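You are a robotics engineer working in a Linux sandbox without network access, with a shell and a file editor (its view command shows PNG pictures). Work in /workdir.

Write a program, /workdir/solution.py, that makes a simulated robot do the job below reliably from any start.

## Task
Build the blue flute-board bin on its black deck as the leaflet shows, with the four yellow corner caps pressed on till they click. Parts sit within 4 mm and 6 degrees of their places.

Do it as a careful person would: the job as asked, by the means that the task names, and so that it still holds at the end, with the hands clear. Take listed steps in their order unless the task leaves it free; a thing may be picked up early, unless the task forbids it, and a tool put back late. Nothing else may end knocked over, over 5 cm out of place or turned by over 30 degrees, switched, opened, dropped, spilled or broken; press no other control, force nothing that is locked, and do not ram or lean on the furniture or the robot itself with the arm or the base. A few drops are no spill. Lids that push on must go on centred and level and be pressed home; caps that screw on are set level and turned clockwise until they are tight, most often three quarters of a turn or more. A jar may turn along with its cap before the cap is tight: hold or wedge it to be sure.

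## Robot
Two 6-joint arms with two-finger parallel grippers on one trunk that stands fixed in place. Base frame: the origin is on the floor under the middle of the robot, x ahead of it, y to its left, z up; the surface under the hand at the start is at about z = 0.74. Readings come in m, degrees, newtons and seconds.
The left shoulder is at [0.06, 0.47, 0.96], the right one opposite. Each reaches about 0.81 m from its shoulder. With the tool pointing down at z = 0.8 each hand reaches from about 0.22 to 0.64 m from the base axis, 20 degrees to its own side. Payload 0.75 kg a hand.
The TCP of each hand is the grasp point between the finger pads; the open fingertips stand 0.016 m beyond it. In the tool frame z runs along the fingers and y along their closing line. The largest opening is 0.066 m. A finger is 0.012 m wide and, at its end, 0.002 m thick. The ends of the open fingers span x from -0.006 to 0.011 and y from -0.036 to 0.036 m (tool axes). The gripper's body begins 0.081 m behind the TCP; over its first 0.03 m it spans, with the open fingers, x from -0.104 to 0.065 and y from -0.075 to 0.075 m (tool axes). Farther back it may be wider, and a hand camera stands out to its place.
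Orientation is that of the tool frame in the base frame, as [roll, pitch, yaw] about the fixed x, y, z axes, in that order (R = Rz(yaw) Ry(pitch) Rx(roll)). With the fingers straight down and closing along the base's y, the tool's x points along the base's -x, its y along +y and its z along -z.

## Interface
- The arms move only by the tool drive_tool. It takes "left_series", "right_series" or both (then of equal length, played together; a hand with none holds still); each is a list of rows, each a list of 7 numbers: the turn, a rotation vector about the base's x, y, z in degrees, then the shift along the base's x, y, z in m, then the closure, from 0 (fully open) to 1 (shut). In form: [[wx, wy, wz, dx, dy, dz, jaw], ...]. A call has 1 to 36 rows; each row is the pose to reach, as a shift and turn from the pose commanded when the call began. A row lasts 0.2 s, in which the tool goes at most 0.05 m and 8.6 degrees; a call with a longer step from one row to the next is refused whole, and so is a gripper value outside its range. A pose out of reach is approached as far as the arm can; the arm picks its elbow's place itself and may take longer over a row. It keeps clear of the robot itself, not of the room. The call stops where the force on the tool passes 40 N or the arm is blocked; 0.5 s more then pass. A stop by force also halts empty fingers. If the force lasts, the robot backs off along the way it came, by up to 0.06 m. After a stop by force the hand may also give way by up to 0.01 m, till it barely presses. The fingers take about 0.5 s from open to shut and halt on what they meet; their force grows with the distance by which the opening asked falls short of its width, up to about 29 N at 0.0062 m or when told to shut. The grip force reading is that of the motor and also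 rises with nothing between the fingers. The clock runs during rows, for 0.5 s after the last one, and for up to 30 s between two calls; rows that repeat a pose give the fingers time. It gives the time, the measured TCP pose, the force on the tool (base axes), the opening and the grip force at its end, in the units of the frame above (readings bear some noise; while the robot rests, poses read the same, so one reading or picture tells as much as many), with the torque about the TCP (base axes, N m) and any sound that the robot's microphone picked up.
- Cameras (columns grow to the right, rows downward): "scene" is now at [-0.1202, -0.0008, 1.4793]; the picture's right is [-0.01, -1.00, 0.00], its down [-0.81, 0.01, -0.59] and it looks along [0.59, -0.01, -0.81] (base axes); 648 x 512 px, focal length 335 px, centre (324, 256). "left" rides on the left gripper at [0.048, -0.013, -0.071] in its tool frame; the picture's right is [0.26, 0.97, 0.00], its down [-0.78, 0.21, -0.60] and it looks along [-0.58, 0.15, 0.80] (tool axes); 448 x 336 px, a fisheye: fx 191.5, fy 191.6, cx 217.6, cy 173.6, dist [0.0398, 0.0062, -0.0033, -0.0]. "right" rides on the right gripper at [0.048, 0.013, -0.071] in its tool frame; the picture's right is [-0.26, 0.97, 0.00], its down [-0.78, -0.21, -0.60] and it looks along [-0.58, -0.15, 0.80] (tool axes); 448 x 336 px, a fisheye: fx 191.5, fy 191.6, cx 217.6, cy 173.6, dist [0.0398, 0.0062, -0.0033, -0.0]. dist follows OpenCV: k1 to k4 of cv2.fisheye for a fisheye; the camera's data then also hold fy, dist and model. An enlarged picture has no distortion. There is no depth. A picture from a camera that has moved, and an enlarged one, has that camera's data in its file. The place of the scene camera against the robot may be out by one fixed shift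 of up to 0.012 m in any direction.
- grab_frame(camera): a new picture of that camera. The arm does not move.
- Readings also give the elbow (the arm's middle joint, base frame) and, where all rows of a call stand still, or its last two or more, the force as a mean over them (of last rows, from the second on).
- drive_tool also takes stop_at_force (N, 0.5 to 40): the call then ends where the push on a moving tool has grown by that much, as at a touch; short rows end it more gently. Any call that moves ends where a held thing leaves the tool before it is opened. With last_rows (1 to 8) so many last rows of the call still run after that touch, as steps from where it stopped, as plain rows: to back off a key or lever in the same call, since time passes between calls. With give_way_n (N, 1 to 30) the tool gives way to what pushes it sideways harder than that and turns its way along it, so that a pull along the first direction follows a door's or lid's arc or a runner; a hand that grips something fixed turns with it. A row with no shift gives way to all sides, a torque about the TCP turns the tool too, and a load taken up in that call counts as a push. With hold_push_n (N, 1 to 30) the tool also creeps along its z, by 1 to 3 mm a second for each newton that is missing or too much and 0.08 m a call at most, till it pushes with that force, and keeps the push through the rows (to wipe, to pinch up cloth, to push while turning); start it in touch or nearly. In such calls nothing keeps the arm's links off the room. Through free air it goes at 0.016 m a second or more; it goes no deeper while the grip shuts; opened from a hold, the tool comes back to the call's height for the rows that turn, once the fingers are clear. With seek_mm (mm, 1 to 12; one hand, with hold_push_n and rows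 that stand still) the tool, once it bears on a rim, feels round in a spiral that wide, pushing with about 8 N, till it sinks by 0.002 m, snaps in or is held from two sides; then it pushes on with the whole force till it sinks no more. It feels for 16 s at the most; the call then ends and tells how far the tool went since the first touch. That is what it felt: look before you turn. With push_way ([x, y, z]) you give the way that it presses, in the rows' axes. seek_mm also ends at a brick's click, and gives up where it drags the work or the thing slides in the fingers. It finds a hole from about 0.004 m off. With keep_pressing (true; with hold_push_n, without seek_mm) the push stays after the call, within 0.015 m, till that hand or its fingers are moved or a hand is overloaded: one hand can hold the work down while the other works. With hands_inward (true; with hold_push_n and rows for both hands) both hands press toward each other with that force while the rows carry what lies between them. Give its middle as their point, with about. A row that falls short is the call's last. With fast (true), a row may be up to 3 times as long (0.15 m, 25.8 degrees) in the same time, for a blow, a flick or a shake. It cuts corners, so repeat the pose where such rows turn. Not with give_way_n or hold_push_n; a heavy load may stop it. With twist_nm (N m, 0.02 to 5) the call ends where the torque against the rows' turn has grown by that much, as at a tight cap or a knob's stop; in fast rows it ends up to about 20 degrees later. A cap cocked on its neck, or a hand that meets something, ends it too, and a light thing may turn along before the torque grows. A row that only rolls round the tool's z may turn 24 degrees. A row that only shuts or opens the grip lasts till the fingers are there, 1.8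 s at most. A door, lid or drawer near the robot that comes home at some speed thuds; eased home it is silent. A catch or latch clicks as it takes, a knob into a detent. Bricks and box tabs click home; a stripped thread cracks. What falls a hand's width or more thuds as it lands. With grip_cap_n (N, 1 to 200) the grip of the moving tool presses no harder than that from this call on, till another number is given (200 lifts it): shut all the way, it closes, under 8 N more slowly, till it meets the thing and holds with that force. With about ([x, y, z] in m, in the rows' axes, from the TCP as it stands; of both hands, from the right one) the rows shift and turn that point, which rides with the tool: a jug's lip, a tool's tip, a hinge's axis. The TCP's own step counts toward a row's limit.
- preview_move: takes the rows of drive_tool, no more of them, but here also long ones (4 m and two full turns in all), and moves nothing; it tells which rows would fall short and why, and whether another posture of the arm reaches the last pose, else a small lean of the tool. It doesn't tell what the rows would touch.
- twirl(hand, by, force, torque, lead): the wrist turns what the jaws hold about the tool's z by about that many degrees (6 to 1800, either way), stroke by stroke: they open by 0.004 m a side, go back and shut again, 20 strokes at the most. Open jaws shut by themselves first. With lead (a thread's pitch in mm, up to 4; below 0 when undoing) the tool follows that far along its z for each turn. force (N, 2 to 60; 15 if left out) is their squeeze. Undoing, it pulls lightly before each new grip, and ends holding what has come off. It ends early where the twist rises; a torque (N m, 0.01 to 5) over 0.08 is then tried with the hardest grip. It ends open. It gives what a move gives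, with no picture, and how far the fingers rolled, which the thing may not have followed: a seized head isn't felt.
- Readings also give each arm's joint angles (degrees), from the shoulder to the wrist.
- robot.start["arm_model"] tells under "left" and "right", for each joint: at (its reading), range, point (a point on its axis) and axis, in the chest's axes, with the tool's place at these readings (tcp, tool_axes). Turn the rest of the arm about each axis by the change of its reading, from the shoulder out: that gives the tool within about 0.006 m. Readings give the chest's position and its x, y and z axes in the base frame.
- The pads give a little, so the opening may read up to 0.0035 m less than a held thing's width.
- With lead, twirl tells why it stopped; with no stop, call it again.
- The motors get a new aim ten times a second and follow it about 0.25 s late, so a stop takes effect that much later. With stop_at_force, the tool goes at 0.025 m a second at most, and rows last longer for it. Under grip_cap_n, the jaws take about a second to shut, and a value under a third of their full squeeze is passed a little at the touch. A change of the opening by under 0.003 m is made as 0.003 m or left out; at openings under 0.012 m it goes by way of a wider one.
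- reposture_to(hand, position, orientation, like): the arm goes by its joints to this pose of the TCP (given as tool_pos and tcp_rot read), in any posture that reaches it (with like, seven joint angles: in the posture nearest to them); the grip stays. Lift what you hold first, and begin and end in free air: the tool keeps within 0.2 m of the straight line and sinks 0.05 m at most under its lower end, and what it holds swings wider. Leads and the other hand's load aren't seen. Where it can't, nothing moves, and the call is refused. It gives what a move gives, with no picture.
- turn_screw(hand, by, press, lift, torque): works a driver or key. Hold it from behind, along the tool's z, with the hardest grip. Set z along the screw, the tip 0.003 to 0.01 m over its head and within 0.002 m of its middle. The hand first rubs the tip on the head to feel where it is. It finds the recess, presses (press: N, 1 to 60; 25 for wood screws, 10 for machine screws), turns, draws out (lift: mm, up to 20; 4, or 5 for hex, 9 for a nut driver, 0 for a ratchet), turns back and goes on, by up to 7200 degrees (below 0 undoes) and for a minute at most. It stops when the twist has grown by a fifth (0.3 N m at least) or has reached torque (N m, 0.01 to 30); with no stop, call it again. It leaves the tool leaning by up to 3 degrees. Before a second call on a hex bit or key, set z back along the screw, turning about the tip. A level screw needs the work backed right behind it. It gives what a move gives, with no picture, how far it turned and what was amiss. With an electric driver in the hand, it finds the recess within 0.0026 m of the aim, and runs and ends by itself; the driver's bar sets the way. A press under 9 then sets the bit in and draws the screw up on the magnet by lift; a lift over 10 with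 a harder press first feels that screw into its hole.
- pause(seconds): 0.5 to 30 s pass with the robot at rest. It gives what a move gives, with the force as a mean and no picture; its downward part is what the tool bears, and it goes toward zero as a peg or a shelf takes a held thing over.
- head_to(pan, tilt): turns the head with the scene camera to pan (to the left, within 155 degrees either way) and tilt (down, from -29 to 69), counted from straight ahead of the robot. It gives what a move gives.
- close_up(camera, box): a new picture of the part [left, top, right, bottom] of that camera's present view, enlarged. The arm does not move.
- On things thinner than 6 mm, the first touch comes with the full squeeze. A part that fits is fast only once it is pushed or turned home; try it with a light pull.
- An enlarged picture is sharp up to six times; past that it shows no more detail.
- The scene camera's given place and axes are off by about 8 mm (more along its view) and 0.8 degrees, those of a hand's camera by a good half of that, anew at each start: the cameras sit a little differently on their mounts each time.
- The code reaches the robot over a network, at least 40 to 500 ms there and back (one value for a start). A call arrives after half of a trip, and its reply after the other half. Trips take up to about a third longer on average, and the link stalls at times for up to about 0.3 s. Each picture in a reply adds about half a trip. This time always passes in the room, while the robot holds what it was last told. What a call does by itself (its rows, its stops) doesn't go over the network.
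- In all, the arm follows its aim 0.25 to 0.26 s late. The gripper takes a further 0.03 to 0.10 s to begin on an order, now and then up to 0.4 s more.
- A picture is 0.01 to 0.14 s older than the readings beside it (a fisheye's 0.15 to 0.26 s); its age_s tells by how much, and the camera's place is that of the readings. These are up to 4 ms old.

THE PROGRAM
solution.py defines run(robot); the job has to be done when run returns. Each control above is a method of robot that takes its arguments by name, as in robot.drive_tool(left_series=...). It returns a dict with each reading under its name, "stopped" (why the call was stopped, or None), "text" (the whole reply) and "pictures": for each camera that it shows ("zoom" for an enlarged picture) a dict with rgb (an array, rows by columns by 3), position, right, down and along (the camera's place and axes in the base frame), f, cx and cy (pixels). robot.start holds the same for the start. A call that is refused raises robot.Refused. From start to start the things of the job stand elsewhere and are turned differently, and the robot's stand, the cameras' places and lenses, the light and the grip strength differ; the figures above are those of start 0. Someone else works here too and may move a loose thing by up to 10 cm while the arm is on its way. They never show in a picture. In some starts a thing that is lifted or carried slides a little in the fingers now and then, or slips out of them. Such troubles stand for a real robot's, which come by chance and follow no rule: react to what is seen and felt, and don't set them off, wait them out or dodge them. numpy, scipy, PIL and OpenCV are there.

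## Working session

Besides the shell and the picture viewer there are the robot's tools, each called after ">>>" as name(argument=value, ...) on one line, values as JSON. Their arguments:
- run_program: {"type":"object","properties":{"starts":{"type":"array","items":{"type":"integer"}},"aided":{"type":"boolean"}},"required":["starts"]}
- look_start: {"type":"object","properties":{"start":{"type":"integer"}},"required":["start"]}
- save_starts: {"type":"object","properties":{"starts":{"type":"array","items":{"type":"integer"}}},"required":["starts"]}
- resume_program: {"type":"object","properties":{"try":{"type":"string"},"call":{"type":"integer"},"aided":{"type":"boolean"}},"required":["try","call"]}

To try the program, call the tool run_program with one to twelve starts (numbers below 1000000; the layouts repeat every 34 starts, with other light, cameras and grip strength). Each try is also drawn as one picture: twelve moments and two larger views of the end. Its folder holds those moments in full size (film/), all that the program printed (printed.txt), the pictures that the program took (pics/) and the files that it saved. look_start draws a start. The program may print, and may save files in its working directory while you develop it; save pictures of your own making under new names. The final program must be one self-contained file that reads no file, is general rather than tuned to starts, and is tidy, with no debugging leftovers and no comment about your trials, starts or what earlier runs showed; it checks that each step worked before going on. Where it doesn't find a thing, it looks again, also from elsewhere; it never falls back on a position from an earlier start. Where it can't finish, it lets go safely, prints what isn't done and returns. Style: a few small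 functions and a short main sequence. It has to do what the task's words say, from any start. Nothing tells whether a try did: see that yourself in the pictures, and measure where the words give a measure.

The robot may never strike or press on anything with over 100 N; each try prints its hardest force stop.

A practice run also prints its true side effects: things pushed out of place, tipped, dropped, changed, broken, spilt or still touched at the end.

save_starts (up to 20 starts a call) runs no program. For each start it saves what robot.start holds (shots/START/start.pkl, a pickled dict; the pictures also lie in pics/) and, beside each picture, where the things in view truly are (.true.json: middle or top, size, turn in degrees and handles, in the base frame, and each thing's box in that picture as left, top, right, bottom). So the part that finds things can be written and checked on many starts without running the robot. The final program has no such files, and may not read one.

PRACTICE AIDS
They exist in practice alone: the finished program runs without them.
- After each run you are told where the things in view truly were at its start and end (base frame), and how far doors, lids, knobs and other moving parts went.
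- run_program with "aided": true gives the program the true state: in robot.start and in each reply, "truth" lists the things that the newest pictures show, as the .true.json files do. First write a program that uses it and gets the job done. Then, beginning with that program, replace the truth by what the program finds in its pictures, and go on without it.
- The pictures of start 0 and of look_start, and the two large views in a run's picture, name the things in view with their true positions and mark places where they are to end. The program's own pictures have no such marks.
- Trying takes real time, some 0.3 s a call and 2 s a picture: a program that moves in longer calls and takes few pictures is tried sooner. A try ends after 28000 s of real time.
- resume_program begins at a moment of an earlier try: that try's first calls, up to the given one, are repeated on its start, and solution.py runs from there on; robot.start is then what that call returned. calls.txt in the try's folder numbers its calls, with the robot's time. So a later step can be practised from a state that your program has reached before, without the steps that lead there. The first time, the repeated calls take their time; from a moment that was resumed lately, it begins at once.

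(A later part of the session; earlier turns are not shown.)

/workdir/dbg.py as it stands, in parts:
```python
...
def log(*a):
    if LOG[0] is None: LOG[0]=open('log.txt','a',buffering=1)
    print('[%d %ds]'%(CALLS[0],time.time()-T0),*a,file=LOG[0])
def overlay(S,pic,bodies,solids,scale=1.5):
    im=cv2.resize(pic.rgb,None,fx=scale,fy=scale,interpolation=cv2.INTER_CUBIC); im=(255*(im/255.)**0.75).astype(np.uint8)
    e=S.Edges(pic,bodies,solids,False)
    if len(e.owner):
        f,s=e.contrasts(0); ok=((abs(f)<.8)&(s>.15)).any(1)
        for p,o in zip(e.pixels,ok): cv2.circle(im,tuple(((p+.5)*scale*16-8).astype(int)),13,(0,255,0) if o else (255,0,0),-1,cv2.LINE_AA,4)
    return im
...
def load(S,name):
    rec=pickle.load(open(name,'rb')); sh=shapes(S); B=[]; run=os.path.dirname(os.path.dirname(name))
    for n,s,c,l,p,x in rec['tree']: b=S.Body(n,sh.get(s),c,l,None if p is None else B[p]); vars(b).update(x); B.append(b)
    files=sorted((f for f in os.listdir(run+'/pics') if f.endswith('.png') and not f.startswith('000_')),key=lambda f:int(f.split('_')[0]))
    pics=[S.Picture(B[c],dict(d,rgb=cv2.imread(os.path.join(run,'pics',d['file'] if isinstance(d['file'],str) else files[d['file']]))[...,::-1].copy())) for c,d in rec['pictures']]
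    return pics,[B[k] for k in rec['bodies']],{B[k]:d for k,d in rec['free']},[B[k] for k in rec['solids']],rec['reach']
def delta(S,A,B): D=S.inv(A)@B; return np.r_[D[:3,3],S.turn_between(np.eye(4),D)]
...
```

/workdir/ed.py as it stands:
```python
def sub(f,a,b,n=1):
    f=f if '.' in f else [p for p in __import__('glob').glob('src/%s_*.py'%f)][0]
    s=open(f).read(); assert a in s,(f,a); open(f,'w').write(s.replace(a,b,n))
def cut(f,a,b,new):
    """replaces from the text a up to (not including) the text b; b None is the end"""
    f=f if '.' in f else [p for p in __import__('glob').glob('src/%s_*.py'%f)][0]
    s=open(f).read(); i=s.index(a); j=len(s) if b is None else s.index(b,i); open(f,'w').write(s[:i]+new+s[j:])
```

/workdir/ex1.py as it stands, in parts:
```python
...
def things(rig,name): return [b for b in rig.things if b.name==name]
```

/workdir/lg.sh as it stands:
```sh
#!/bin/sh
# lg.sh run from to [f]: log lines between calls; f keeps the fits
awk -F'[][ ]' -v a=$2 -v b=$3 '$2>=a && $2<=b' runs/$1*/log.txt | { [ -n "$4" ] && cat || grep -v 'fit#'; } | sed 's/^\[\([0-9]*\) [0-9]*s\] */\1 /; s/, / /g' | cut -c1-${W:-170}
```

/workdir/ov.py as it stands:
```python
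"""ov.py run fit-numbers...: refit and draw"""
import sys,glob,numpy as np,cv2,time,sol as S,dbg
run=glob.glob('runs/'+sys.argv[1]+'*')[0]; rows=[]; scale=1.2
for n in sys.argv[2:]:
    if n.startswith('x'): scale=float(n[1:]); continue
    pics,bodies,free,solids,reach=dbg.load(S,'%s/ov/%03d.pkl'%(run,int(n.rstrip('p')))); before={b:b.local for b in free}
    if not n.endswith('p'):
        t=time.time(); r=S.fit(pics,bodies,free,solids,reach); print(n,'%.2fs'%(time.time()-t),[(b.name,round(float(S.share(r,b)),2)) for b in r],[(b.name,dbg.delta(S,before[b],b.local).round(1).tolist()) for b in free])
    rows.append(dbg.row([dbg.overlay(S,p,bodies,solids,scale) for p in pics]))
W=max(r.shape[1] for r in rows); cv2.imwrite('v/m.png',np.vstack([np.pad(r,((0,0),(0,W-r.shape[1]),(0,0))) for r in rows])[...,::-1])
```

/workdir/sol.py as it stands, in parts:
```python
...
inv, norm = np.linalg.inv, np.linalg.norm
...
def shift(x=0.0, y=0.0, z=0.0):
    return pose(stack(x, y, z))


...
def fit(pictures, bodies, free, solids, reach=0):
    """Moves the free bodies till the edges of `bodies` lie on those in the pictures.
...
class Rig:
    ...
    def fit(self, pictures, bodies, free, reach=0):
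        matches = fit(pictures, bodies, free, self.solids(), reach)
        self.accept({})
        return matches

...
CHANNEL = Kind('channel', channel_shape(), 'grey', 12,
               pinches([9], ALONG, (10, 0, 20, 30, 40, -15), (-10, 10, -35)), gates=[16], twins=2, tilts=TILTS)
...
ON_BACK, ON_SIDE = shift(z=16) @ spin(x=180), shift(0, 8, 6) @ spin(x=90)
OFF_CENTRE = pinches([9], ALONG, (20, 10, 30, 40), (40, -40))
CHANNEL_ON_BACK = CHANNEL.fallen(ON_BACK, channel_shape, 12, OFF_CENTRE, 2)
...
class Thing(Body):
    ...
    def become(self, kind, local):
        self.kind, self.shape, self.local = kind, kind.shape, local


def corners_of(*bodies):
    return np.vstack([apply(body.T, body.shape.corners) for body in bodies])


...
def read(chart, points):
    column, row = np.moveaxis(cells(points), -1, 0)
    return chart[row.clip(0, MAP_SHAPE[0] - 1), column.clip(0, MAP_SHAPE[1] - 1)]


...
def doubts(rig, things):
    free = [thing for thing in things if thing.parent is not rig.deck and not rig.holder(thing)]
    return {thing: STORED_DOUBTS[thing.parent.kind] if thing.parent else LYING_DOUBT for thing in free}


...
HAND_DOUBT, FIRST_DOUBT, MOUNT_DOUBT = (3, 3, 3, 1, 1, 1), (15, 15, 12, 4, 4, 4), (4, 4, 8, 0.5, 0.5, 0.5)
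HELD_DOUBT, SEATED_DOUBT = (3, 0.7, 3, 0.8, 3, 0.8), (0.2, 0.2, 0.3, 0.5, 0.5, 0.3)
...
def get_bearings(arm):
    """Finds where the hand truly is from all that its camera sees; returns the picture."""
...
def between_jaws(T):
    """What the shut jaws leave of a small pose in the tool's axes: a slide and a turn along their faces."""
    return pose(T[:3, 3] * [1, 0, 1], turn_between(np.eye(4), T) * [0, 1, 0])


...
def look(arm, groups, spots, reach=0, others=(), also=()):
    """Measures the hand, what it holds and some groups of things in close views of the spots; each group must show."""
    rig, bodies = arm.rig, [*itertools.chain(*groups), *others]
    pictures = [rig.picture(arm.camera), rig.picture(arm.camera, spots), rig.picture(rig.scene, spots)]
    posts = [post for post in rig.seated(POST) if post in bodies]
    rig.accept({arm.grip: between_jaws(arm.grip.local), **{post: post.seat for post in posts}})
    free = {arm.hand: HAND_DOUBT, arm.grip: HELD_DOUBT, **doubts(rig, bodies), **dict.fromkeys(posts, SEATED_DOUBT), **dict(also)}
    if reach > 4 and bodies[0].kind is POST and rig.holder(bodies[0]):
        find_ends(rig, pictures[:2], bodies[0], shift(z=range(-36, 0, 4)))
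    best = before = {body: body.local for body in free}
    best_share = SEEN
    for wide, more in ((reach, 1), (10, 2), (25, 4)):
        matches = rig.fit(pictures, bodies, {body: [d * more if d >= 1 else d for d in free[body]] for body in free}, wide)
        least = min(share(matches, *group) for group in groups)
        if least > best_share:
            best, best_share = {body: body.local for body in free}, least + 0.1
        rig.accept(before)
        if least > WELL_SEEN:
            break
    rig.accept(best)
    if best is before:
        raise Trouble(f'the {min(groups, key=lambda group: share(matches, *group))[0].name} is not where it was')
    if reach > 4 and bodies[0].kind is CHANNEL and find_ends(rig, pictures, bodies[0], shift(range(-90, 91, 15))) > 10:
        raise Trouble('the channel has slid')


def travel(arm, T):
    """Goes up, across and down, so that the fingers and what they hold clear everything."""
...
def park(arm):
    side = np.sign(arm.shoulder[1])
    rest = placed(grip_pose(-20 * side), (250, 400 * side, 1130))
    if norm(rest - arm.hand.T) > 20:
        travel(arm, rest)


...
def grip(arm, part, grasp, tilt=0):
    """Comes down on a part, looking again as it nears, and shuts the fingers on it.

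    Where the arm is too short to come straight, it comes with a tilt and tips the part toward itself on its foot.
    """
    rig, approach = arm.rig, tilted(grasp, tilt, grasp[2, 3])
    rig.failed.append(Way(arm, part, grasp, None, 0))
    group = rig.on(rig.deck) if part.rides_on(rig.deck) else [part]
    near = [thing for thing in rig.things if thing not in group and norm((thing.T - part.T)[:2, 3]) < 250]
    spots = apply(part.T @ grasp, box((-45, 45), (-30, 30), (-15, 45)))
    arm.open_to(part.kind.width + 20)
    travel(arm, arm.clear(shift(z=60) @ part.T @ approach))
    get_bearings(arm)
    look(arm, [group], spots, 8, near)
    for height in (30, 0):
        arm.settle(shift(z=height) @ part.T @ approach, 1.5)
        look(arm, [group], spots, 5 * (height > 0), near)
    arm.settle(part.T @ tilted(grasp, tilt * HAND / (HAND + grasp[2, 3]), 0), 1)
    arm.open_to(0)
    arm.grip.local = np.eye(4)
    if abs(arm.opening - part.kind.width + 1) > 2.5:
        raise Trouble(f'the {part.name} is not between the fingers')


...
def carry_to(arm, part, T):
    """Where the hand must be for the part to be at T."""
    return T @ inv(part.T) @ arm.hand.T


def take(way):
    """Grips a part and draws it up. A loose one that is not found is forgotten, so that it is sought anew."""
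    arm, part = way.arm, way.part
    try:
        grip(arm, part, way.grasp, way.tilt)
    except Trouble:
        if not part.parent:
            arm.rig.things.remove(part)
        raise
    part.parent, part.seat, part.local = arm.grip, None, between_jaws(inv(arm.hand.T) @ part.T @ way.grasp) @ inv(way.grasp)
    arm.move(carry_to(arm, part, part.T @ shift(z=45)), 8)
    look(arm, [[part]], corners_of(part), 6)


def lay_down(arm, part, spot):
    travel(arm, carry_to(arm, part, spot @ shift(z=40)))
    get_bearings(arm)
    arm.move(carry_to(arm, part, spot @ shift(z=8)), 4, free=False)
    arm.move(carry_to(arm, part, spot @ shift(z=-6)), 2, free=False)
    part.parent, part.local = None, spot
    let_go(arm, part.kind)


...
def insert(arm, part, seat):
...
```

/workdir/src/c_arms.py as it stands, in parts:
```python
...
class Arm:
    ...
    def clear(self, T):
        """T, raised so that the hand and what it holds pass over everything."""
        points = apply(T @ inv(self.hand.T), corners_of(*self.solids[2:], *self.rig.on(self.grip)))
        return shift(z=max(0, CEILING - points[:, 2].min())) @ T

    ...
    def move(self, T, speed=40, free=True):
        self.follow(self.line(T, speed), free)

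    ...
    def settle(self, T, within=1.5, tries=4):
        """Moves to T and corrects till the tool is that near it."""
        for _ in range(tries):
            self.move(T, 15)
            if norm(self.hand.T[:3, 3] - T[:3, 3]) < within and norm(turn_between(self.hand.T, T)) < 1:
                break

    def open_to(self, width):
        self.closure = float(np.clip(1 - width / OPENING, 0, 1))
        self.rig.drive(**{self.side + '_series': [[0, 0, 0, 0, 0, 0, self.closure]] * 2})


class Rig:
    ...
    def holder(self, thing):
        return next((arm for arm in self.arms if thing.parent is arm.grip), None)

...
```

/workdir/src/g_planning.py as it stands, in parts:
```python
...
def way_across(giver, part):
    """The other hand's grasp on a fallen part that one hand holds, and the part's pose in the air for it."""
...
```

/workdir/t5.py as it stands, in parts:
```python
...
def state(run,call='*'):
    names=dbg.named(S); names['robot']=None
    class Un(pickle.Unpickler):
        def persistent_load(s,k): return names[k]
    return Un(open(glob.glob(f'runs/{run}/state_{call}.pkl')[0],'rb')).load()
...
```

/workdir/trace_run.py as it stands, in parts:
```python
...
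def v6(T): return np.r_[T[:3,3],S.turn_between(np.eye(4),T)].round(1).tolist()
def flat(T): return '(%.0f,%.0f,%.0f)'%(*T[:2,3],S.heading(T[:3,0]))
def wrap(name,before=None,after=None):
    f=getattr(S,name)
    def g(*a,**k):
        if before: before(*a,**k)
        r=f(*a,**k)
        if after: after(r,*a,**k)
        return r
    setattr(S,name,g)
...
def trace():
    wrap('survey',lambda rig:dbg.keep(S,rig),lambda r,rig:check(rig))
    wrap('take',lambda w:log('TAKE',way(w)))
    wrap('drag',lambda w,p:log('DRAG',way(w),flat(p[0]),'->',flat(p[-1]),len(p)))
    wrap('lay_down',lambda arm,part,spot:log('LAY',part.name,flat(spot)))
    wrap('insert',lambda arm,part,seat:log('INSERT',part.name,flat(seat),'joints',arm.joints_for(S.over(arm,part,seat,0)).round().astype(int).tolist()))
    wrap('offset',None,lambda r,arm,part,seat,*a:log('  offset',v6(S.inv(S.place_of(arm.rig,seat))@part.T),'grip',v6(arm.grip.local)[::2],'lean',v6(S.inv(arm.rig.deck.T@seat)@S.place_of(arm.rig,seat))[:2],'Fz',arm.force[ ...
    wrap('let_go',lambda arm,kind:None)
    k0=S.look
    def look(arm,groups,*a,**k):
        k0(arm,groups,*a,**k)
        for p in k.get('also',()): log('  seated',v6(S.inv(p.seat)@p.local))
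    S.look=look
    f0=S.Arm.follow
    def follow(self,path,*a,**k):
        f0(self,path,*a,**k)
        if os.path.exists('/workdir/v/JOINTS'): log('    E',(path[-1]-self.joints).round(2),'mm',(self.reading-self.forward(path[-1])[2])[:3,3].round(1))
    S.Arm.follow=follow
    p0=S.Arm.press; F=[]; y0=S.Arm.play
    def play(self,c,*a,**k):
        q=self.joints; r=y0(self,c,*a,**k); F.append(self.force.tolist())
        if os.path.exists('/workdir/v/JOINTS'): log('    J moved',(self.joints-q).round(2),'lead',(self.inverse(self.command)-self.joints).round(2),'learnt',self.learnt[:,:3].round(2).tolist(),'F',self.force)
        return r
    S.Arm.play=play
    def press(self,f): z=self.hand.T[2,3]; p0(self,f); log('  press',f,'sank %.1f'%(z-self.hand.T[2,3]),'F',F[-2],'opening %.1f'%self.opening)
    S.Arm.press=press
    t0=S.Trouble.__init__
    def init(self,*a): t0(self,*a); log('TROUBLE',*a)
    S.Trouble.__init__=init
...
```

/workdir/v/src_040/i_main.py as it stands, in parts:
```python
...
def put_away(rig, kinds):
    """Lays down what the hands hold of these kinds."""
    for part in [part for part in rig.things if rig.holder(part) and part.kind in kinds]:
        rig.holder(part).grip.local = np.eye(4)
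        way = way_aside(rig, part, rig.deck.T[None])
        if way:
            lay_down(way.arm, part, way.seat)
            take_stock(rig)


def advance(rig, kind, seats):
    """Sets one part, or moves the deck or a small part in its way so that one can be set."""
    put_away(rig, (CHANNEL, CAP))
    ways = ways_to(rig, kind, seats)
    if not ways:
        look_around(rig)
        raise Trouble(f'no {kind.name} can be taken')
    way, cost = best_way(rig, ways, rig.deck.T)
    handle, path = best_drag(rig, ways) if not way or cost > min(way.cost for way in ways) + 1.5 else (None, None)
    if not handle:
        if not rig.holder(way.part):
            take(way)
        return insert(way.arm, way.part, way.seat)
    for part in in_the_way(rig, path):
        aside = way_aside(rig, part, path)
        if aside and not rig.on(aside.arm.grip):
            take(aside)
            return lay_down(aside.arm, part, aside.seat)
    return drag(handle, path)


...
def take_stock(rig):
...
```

```bash
cd /workdir; python3 - <<'E'
from ed import *
sub('d',"(20, 10, 30, 40), (40, -40))","(20, 10, 30, 40), (-40,))")
sub('h',"""    free = {arm.hand: HAND_DOUBT, arm.grip: HELD_DOUBT, **doubts(rig, bodies), **dict.fromkeys(posts, SEATED_DOUBT), **dict(also)}
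""","""    free = {arm.hand: HAND_DOUBT, (rig.holder(bodies[0]) or arm).hand: HAND_DOUBT, arm.grip: HELD_DOUBT,
            **doubts(rig, bodies), **dict.fromkeys(posts, SEATED_DOUBT), **dict(also)}
""")
sub('h',"bodies[0].kind is CHANNEL and","bodies[0].kind.proper is CHANNEL and")
sub('h',"arm.clear(shift(z=60) @ part.T @ approach)","arm.clear(part.T @ shift(z=60) @ approach)")
sub('h',"arm.settle(shift(z=height) @ part.T @ approach, 1.5)","arm.settle(part.T @ shift(z=height) @ approach, 1.5)")
cut('h',"def take(way)","def lay_down",'''def attach(arm, part, grasp):
    part.parent, part.seat, part.local = arm.grip, None, between_jaws(inv(arm.hand.T) @ part.T @ grasp) @ inv(grasp)


def take(way):
    """Grips a part and draws it up. A loose one that is not found is forgotten, so that it is sought anew."""
    arm, part = way.arm, way.part
    try:
        grip(arm, part, way.grasp, way.tilt)
    except Trouble:
        if not part.parent:
            arm.rig.things.remove(part)
        raise
    attach(arm, part, way.grasp)
    arm.move(carry_to(arm, part, part.T @ shift(z=45)), 8)
    look(arm, [[part]], corners_of(part), 6)


def turn_over(giver, part):
    """Passes a fallen part to the other hand, which takes it by its top; the hand that is left empty draws back."""
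    way, fallen = way_across(giver, part), part.kind
    travel(giver, carry_to(giver, part, way.seat @ inv(fallen.rest)))
    get_bearings(giver)
    part.become(fallen.proper, part.local @ fallen.rest)
    empty = way.arm
    try:
        grip(way.arm, part, way.grasp)
        attach(way.arm, part, way.grasp)
        empty = giver
    except Trouble:
        part.become(fallen, part.local @ inv(fallen.rest))
        raise
    finally:
        empty.open_to(fallen.width + 18)
        empty.move(empty.hand.T @ shift(z=-70), 12)
        park(empty)


''')
sub('i',"part.kind in kinds]","part.kind.proper in kinds]")
sub('i',"""            lay_down(way.arm, part, way.seat)
            take_stock(rig)""","""            lay_down(way.arm, part, way.seat)
            rig.things.remove(part)
            take_stock(rig)""")
sub('i','"""Lays down what the hands hold of these kinds."""','"""Lays down what the hands hold of these kinds, and finds it anew as it then lies."""')
sub('i',"        return insert(way.arm, way.part, way.seat)\n    for","        return insert(way.arm, way.part, way.seat) if way.part.kind is kind else turn_over(way.arm, way.part)\n    for")
sub('trace_run.py',"    wrap('let_go'","""    wrap('find_posture',None,lambda r,rig,p:log('POSTURE',p.name,flat(p.T),p.kind.width,p.kind is p.kind.proper))
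    wrap('way_across',None,lambda w,g,p:log('ACROSS',w.arm.side,'cost %.1f'%w.cost,v6(w.seat)))
    wrap('let_go'""")
E
sh build.sh; ./res.sh 040_start36 738; grep -n "gates\|\.kind" src/g_planning.py src/i_main.py | grep -v "^.*def " | cut -c1-60 | head -3; python3 - <<'E'
import sys; sys.path.insert(0,'/workdir')
from t5 import *
rig=state('040_start36',738); print([(t.name,TR.flat(t.T)) for t in rig.things if t.name=='channel'])
E
```

```text
src/g_planning.py:55:    kind, heights, found = part.kind, s
src/g_planning.py:77:        tool = way.seat @ shift(z=way.p
src/g_planning.py:90:        if (has_room(deck @ way.seat @ 
[('channel', '(256,-337,-82)')]
```

```bash
cd /workdir; echo 2 > v/STOP
```

```text
(no output)
```

>>> resume_program(try="040_start36", call=738, aided=true)

```text
start 36: the program ran to its end; ended at 911 s after 91 calls; force stops 0; side effects: fb edge0 is still touched; picture: runs/041_start36/film.png
truly, at the start (base frame, m): bin deck middle [0.449, 0.019, 0.754], turned 85.0 degrees; grooved corner post middle [0.48, -0.224, 0.806], turned -119.0 degrees; grooved corner post middle [0.454, -0.272, 0.806], turned -29.0 degrees; grooved corner post middle [0.427, -0.32, 0.806], turned -119.0 degrees; grooved corner post middle [0.4, -0.368, 0.806], turned -29.0 degrees; long bin wall middle [0.485, 0.31, 0.791], turned -58.0 degrees; edge channel middle [0.621, -0.188, 0.748], turned -91.0 degrees; long bin wall middle [0.527, 0.337, 0.791], turned -58.0 degrees; edge channel middle [0.241, -0.347, 0.748], turned 97.0 degrees; short bin wall middle [0.358, 0.23, 0.793], turned -58.0 degrees; short bin wall middle [0.401, 0.256, 0.793], turned -58.0 degrees; short bin wall middle [0.443, 0.283, 0.793], turned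 -58.0 degrees; corner cap middle [0.548, -0.147, 0.748], turned -173.0 degrees; corner cap middle [0.225, -0.071, 0.748], turned -163.0 degrees; corner cap middle [0.289, -0.131, 0.748], turned 161.0 degrees; corner cap middle [0.37, -0.141, 0.748], turned -24.0 degrees
truly, at the end (base frame, m): bin deck middle [0.375, 0.042, 0.754], turned -155.0 degrees; grooved corner post middle [0.314, -0.063, 0.806], turned 25.0 degrees; grooved corner post middle [0.496, 0.02, 0.806], turned 115.0 degrees; grooved corner post middle [0.255, 0.064, 0.806], turned -65.0 degrees; grooved corner post middle [0.437, 0.147, 0.806], turned -155.0 degrees; long bin wall middle [0.345, 0.106, 0.811], turned 25.0 degrees; edge channel middle [0.654, -0.473, 0.748], turned 127.0 degrees; long bin wall middle [0.405, -0.021, 0.811], turned 25.0 degrees; edge channel middle [0.241, -0.347, 0.748], turned 97.0 degrees; short bin wall middle [0.375, 0.043, 0.791], turned -65.0 degrees; short bin wall middle [0.466, 0.084, 0.813], turned -65.0 degrees; short bin wall middle [0.285, 0.0, 0.813], turned -65.0 degrees; corner cap middle [0.548, -0.147, 0.748], turned -173.0 degrees; corner cap middle [0.225, -0.071, 0.748], turned -163.0 degrees; corner cap middle [0.289, -0.131, 0.748], turned 161.0 degrees; corner cap middle [0.37, -0.141, 0.748], turned -24.0 degrees
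Trouble: the channel is not where it was
```

```bash
cd /workdir; W=200 ./lg.sh 041 0 2000 f | grep -v "ra=0.*hand\[\|ra=0.*| $" | cut -c1-200
```

```text
738 SURVEY
741 fit#000 0.8s ra=0.99 di=0.85 wa=0.72 wa=0.80 wa=0.86 wa=0.71 de=0.82 st=0.96 po=0.84 po=0.73 po=0.82 po=0.89 ca=0.53 ca=0.64 ca=0.68 ca=0.47 ch=0.91 ch=0.50 | channel[-1.8 1.1 -0.0 0.0 -0.0 -1.0]
742 POSTURE channel (654,-181,84) 12 False
742 DIFFERS ['channel(639,-193,-96) e[-398.0 -154.0 0.0] a13 tilt180']
742 TAKE right channel (654,-181,84) lean 20 head 84 tilt -6 cost 2.0
749 fit#009 0.3s ch=0.81 st=0.85 ca=0.73 | hand[-0.4 -0.6 -1.1 -0.1 0.0 -0.0]
756 fit#024 0.2s ch=0.80 st=0.87 ca=0.63 | hand[0.3 1.5 0.3 -0.1 0.1 -1.0]
763 fit#039 0.2s ch=0.81 st=0.87 ca=0.65 | 
772 fit#040 0.2s ch=0.83 | grip[-0.1 0.3 -0.7 0.6 0.5 0.4]
772 ACROSS left cost 0.7 [533.4 59.0 1055.7 -100.4 29.8 28.2]
783 TROUBLE the channel is not where it was
790 SURVEY
793 DIFFERS ['channel(266,-415,-163) e[-25.0 68.0 -351.0] a80 tilt159']
793 LAY channel (640,-480,-60)
803 SURVEY
806 fit#071 0.7s ra=0.99 di=0.83 wa=0.77 wa=0.80 wa=0.86 wa=0.74 de=0.83 st=0.96 po=0.78 po=0.73 po=0.82 po=0.90 ca=0.52 ca=0.65 ca=0.69 ca=0.51 ch=0.91 ch=0.34 | channel[0.5 6.6 0.0 -0.0 -0.0 -0.1]
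807 POSTURE channel (674,-443,-55) 12 True
807 DIFFERS ['channel(656,-469,125) e[3.0 15.0 0.0] a-0 tilt180']
807 TAKE right channel (674,-443,-55) lean 20 head -55 tilt 0 cost 1.2
814 fit#080 0.1s ch=0.63 | hand[-1.6 1.2 -4.0 0.0 -0.3 0.1]
821 fit#095 0.1s ch=0.35 | hand[0.2 3.6 0.7 -0.4 0.1 -0.3] channel[0.0 1.3 0.0 -0.0 -0.0 -0.6]
821 fit#096 0.1s ch=0.43 | hand[0.4 -5.4 -2.0 0.2 0.2 -0.6] channel[10.4 -8.9 -0.0 0.0 0.0 -0.5]
821 fit#097 0.1s ch=0.72 | hand[6.3 -2.1 -11.3 -10.8 -4.0 2.7] channel[4.8 -8.9 -0.0 -0.0 0.0 -0.5]
822 says ['right hand out of reach approached as far as the arm can: row 3 (row 3: joint 2 at its end (1 is at the shoulder); short by 0.005 m and 1.0 degrees)']
823 says ['right hand out of reach approached as far as the arm can: row 1 (row 1: joint 2 at its end (1 is at the shoulder); short by 0.018 m and 3.0 degrees)']
824 says ['right hand out of reach approached as far as the arm can: row 1 (row 1: joint 2 at its end (1 is at the shoulder); short by 0.018 m and 3.0 degrees)']
825 says ['right hand out of reach approached as far as the arm can: row 1 (row 1: joint 2 at its end (1 is at the shoulder); short by 0.02 m and 3.0 degrees)']
828 fit#112 0.1s ch=0.41 | hand[-0.4 -1.3 -0.7 -0.0 0.1 -0.2] channel[-0.6 -5.5 -0.0 0.0 -0.0 2.8]
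828 fit#113 0.1s ch=0.60 | hand[-5.6 5.5 -13.3 0.8 1.1 -0.2] channel[-0.9 -5.5 -0.0 0.0 -0.0 2.9]
828 fit#114 0.1s ch=0.86 | hand[-3.1 16.5 -25.1 -5.9 1.1 2.8] channel[7.3 -5.1 -0.0 -0.0 -0.0 2.9]
829 says ['right hand out of reach approached as far as the arm can: row 1 (row 1: joint 2 at its end (1 is at the shoulder); short by 0.013 m and 2.0 degrees)']
829 TROUBLE the right arm is held up
```

View /workdir/runs/041_start36/film.png

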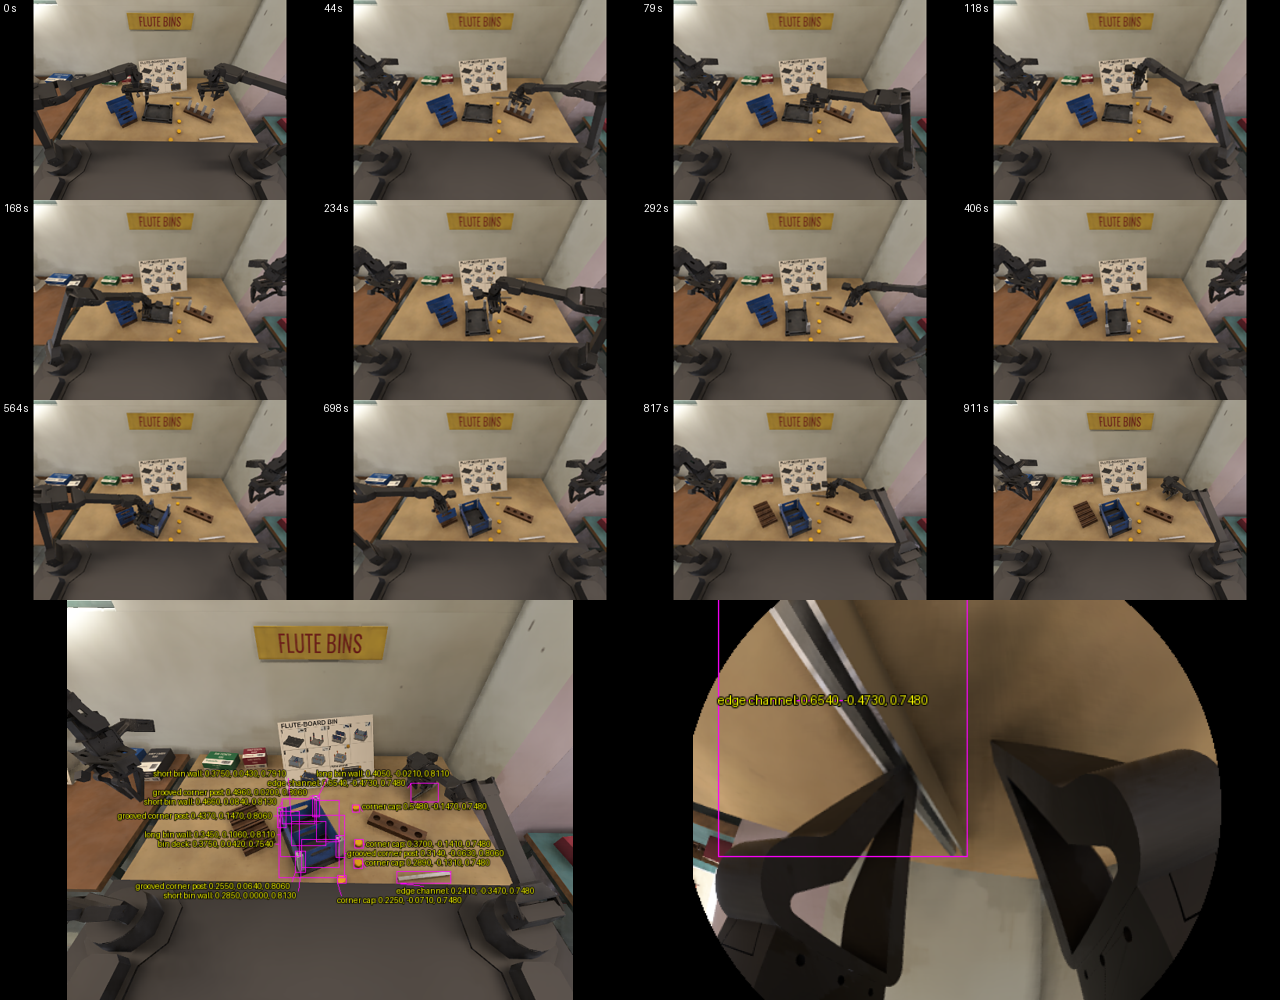

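```bash
cd /workdir; W=250 ./lg.sh 041 772 792 f | cut -c1-250; ls runs/041*/ov | tr '\n' ' ' | cut -c1-50; python3 ov.py 041 x1.0 49p 51; cp v/m.png v/m1.png;  python3 ov.py 041 x1.0 72 73; python3 - <<'E'
import cv2,numpy as np
a=cv2.imread('/workdir/v/m1.png'); b=cv2.imread('/workdir/v/m.png'); b=np.hstack([b[:512],b[512:]]); b=np.pad(b,((0,0),(0,a.shape[1]-b.shape[1]),(0,0))); cv2.imwrite('/workdir/v/m.png',np.vstack([a,b]))
E
```

```text
772 fit#040 0.2s ch=0.83 | grip[-0.1 0.3 -0.7 0.6 0.5 0.4]
772 ACROSS left cost 0.7 [533.4 59.0 1055.7 -100.4 29.8 28.2]
776 fit#055 0.1s ra=0.89 di=0.66 wa=0.41 wa=0.00 wa=0.48 wa=0.23 de=0.40 st=0.00 po=0.00 po=0.00 po=0.00 po=0.46 ca=0.00 ca=0.00 ca=0.00 ca=0.00 ch=0.00 | hand[-0.0 -2.9 4.1 -0.1 -0.8 0.7]
776 fit#056 0.1s ra=0.89 di=0.66 wa=0.41 wa=0.00 wa=0.50 wa=0.21 de=0.40 st=0.00 po=0.00 po=0.00 po=0.00 po=0.44 ca=0.00 ca=0.00 ca=0.00 ca=0.00 ch=0.00 | 
776 fit#057 0.1s ra=0.88 di=0.66 wa=0.41 wa=0.00 wa=0.46 wa=0.21 de=0.40 st=0.00 po=0.00 po=0.00 po=0.00 po=0.44 ca=0.00 ca=0.00 ca=0.00 ca=0.00 ch=0.00 | hand[1.4 -1.8 22.7 1.5 -1.3 -3.8]
776 fit#058 0.1s ra=0.89 di=0.66 wa=0.41 wa=0.00 wa=0.46 wa=0.21 de=0.40 st=0.00 po=0.00 po=0.00 po=0.00 po=0.44 ca=0.00 ca=0.00 ca=0.00 ca=0.00 ch=0.00 | 
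780 fit#059 0.2s ra=0.00 di=0.28 wa=0.17 wa=0.00 wa=0.00 wa=0.31 de=0.05 st=0.18 po=0.05 po=0.00 po=0.00 po=0.00 ca=0.00 ca=0.00 ca=0.00 ca=0.00 ch=0.00 | hand[1.6 -10.0 1.9 2.1 3.9 -0.9]
780 fit#060 0.1s ra=0.00 di=0.20 wa=0.00 wa=0.05 wa=0.00 wa=0.32 de=0.00 st=0.14 po=0.11 po=0.00 po=0.00 po=0.00 ca=0.00 ca=0.00 ca=0.00 ca=0.00 ch=0.00 | hand[6.9 -0.3 -0.3 0.3 1.0 -0.5]
780 fit#061 0.2s ra=0.00 di=0.46 wa=0.22 wa=0.00 wa=0.00 wa=0.08 de=0.12 st=0.17 po=0.20 po=0.00 po=0.00 po=0.00 ca=0.00 ca=0.00 ca=0.00 ca=0.00 ch=0.33 | hand[4.2 0.8 6.3 1.3 -1.9 3.4]
780 fit#062 0.2s ra=0.00 di=0.39 wa=0.26 wa=0.00 wa=0.00 wa=0.02 de=0.12 st=0.18 po=0.10 po=0.00 po=0.00 po=0.00 ca=0.00 ca=0.00 ca=0.00 ca=0.00 ch=0.28 | hand[-2.0 -1.5 7.6 0.9 0.3 0.3]
783 fit#063 0.3s ch=0.32 ra=0.00 di=0.42 wa=0.24 wa=0.00 wa=0.00 wa=0.02 de=0.08 po=0.24 po=0.00 po=0.00 ca=0.00 ca=0.00 | hand[0.1 2.6 0.5 0.0 0.0 -0.1] deck[-0.9 1.0 -0.0 0.0 -0.0 0.4]
783 fit#064 0.3s ch=0.32 ra=0.00 di=0.45 wa=0.26 wa=0.00 wa=0.00 wa=0.02 de=0.08 po=0.14 po=0.00 po=0.00 ca=0.00 ca=0.00 | hand[-0.2 2.2 1.3 0.1 0.0 -0.1] hand[1.4 0.2 -0.3 0.0 0.9 -0.5] deck[-0.7 1.1 -0.0 0.0 0.0 0.7]
783 fit#065 0.3s ch=0.35 ra=0.00 di=0.28 wa=0.20 wa=0.00 wa=0.00 wa=0.47 de=0.11 po=0.00 po=0.00 po=0.00 ca=0.00 ca=0.05 | hand[-2.6 0.3 9.7 -0.6 -1.6 -3.1] hand[0.9 -0.2 -0.9 0.2 -0.1 -0.1] deck[-9.5 14.8 -0.0 -0.0 0.0 -2.3]
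783 TROUBLE the channel is not where it was
790 SURVEY
000.pkl 001.pkl 002.pkl 003.pkl 004.pkl 005.pkl 00
51 0.11s [('channel', 0.7)] [('channel', [-8.0, -0.0, -0.0, -0.0, -0.0, -0.0])]
72 0.04s [('channel', 0.49)] [('channel', [-0.4, 3.3, 0.0, -0.0, 0.0, -0.1])]
73 0.04s [('channel', 0.44)] [('channel', [-0.9, 3.4, 0.0, -0.0, 0.0, -0.1])]
```

View /workdir/v/m.png

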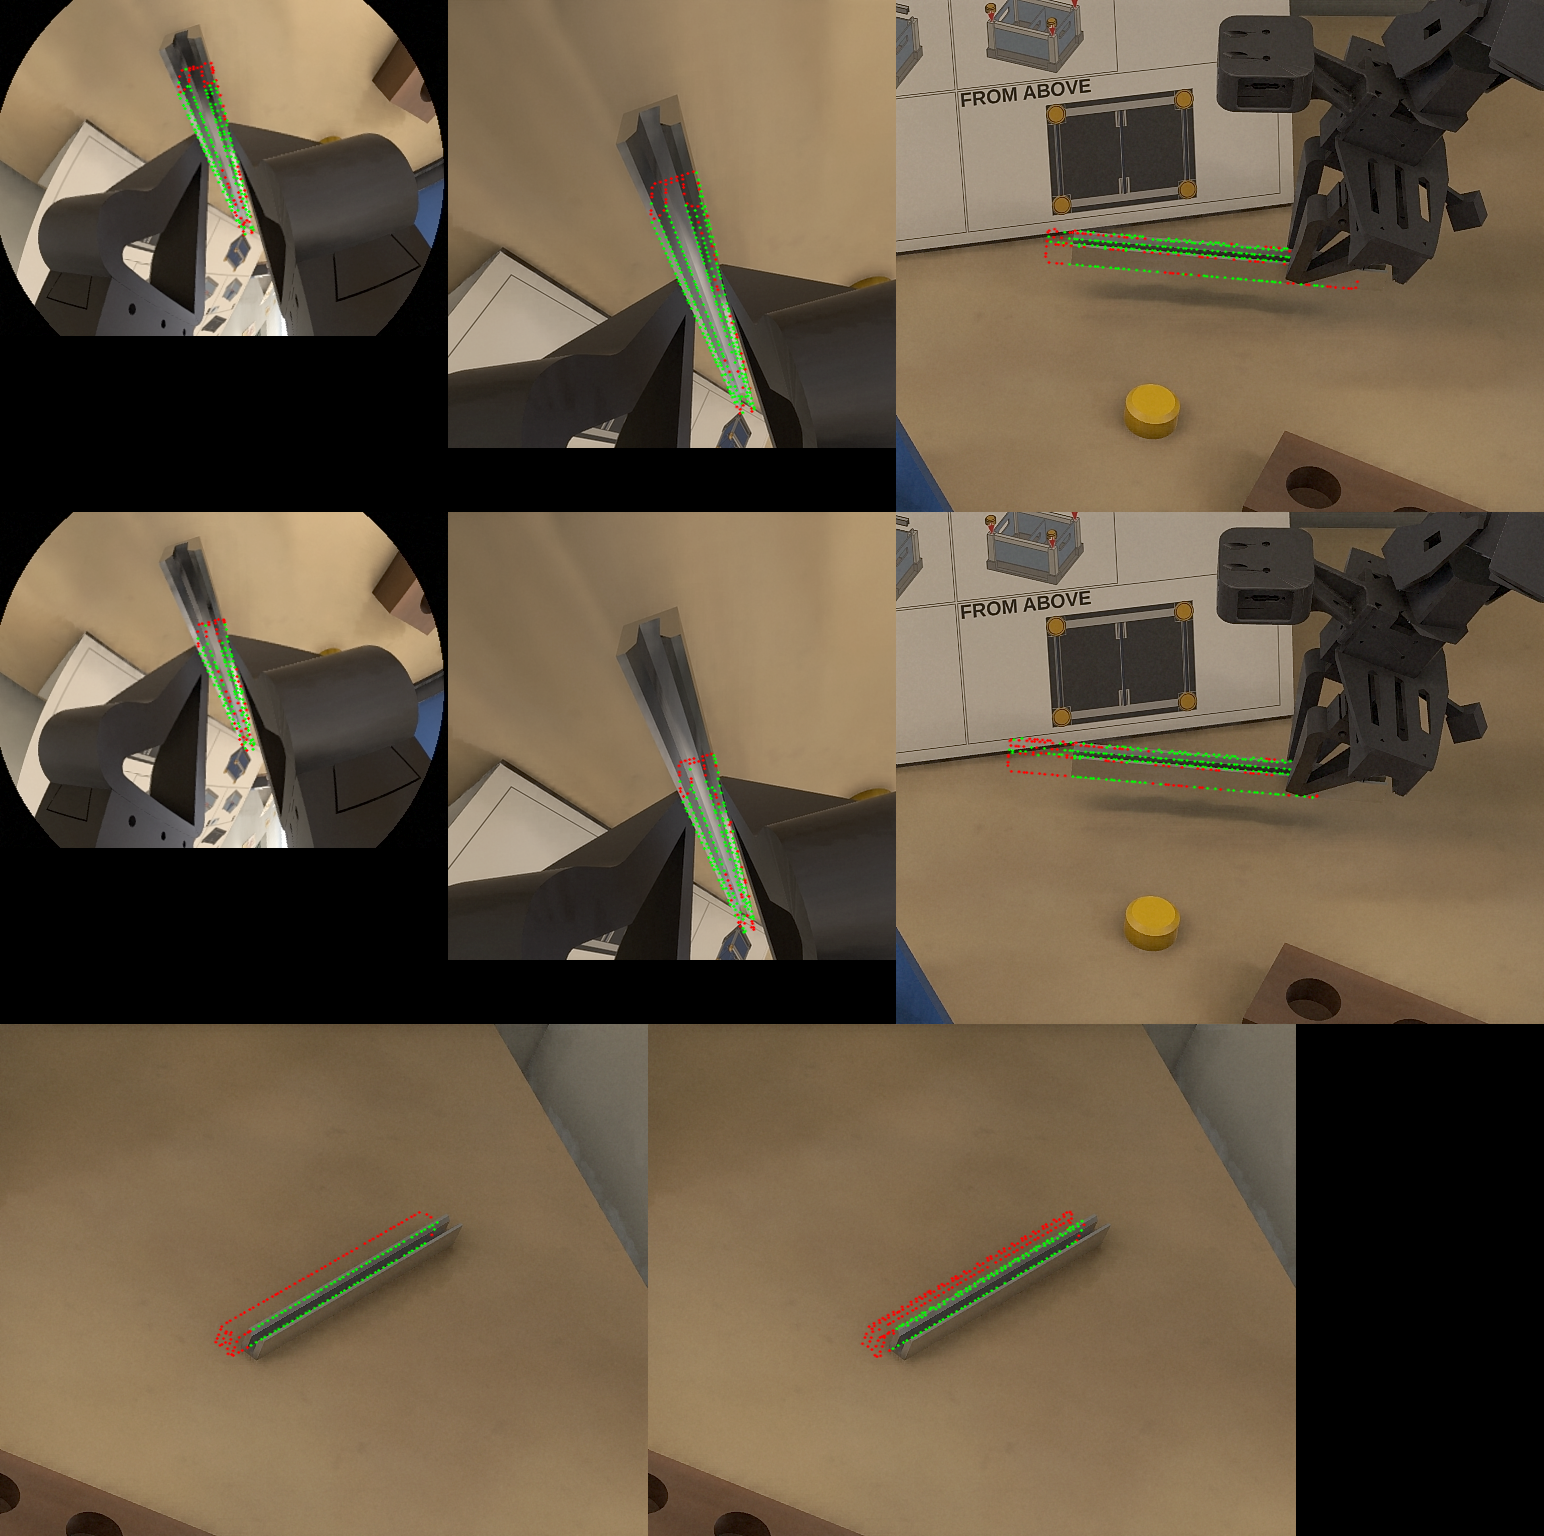

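```bash
cd /workdir; python3 ov.py 041 x1.0 63p
```

```text
(no output)
```

View /workdir/v/m.png

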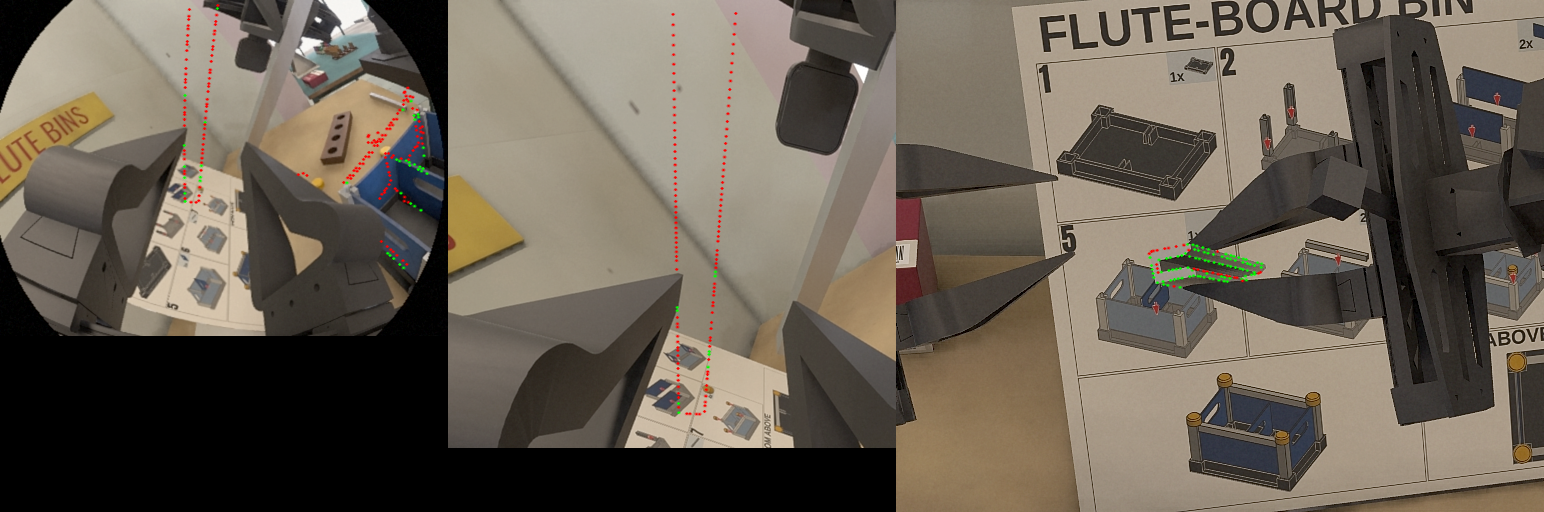

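```bash
cd /workdir; cat > t24.py <<'E'
from t5 import *
import re
run=glob.glob('runs/'+sys.argv[1])[0]; txt=open(run+'/log.txt').read(); ims=[]
ns=[int(m[1]) for m in re.finditer(r'fit#(\d+) \S+ (?!ra=|fi=)',txt)]
for n in ns[::len(ns)//14]:
    pics,bodies,free,solids,reach=dbg.load(S,run+'/ov/%03d.pkl'%n)
    if len(pics)<3: continue
    hand=list(free)[0]; F=[b for b in solids if b.name=='finger' and b.parent is hand]
    S.fit(pics,bodies,free,solids,reach); a=hand.local
    r=S.fit(pics[2:],F,{hand:(3,3,3,.1,.1,.1)},solids,0)
    print(n,bodies[0].name,[(int(r[f][0]),int(r[f][1])) for f in F],dbg.delta(S,a,hand.local)[:3].round(1)); hand.local=a
    ims.append(dbg.overlay(S,pics[2],F,solids,.8))
cv2.imwrite('v/m.png',np.vstack([np.hstack(ims[0:9:3]),np.hstack(ims[-5::2])])[...,::-1])
E
python3 t24.py 040_start47
```

```text
45 post [(0, 0), (0, 0)] [0. 0. 0.]
86 post [(28, 37), (15, 16)] [-0.3 -0.3 -0.1]
113 post [(14, 14), (20, 31)] [ 1.3 -0.2 -0.6]
157 post [(0, 0), (6, 8)] [0.3 0.1 0.1]
198 long wall [(24, 26), (25, 30)] [-0.5  0.1  0.1]
219 long wall [(19, 19), (25, 31)] [-0.6 -0.1  0.5]
244 short wall [(24, 24), (36, 37)] [-0.6  0.1  0.5]
265 short wall [(23, 23), (28, 34)] [-0.2 -0.2  0.3]
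286 divider [(19, 20), (20, 23)] [-0.4 -0.1  0.4]
363 channel [(4, 8), (0, 0)] [-1.7 -0.5 -0.4]
445 channel [(1, 1), (7, 7)] [-0.2 -0.1 -0.1]
466 cap [(0, 0), (8, 13)] [-0.2 -0.  -0.1]
492 cap [(0, 0), (0, 0)] [ 0.  0. -0.]
517 cap [(0, 0), (0, 0)] [ 0. -0. -0.]
```

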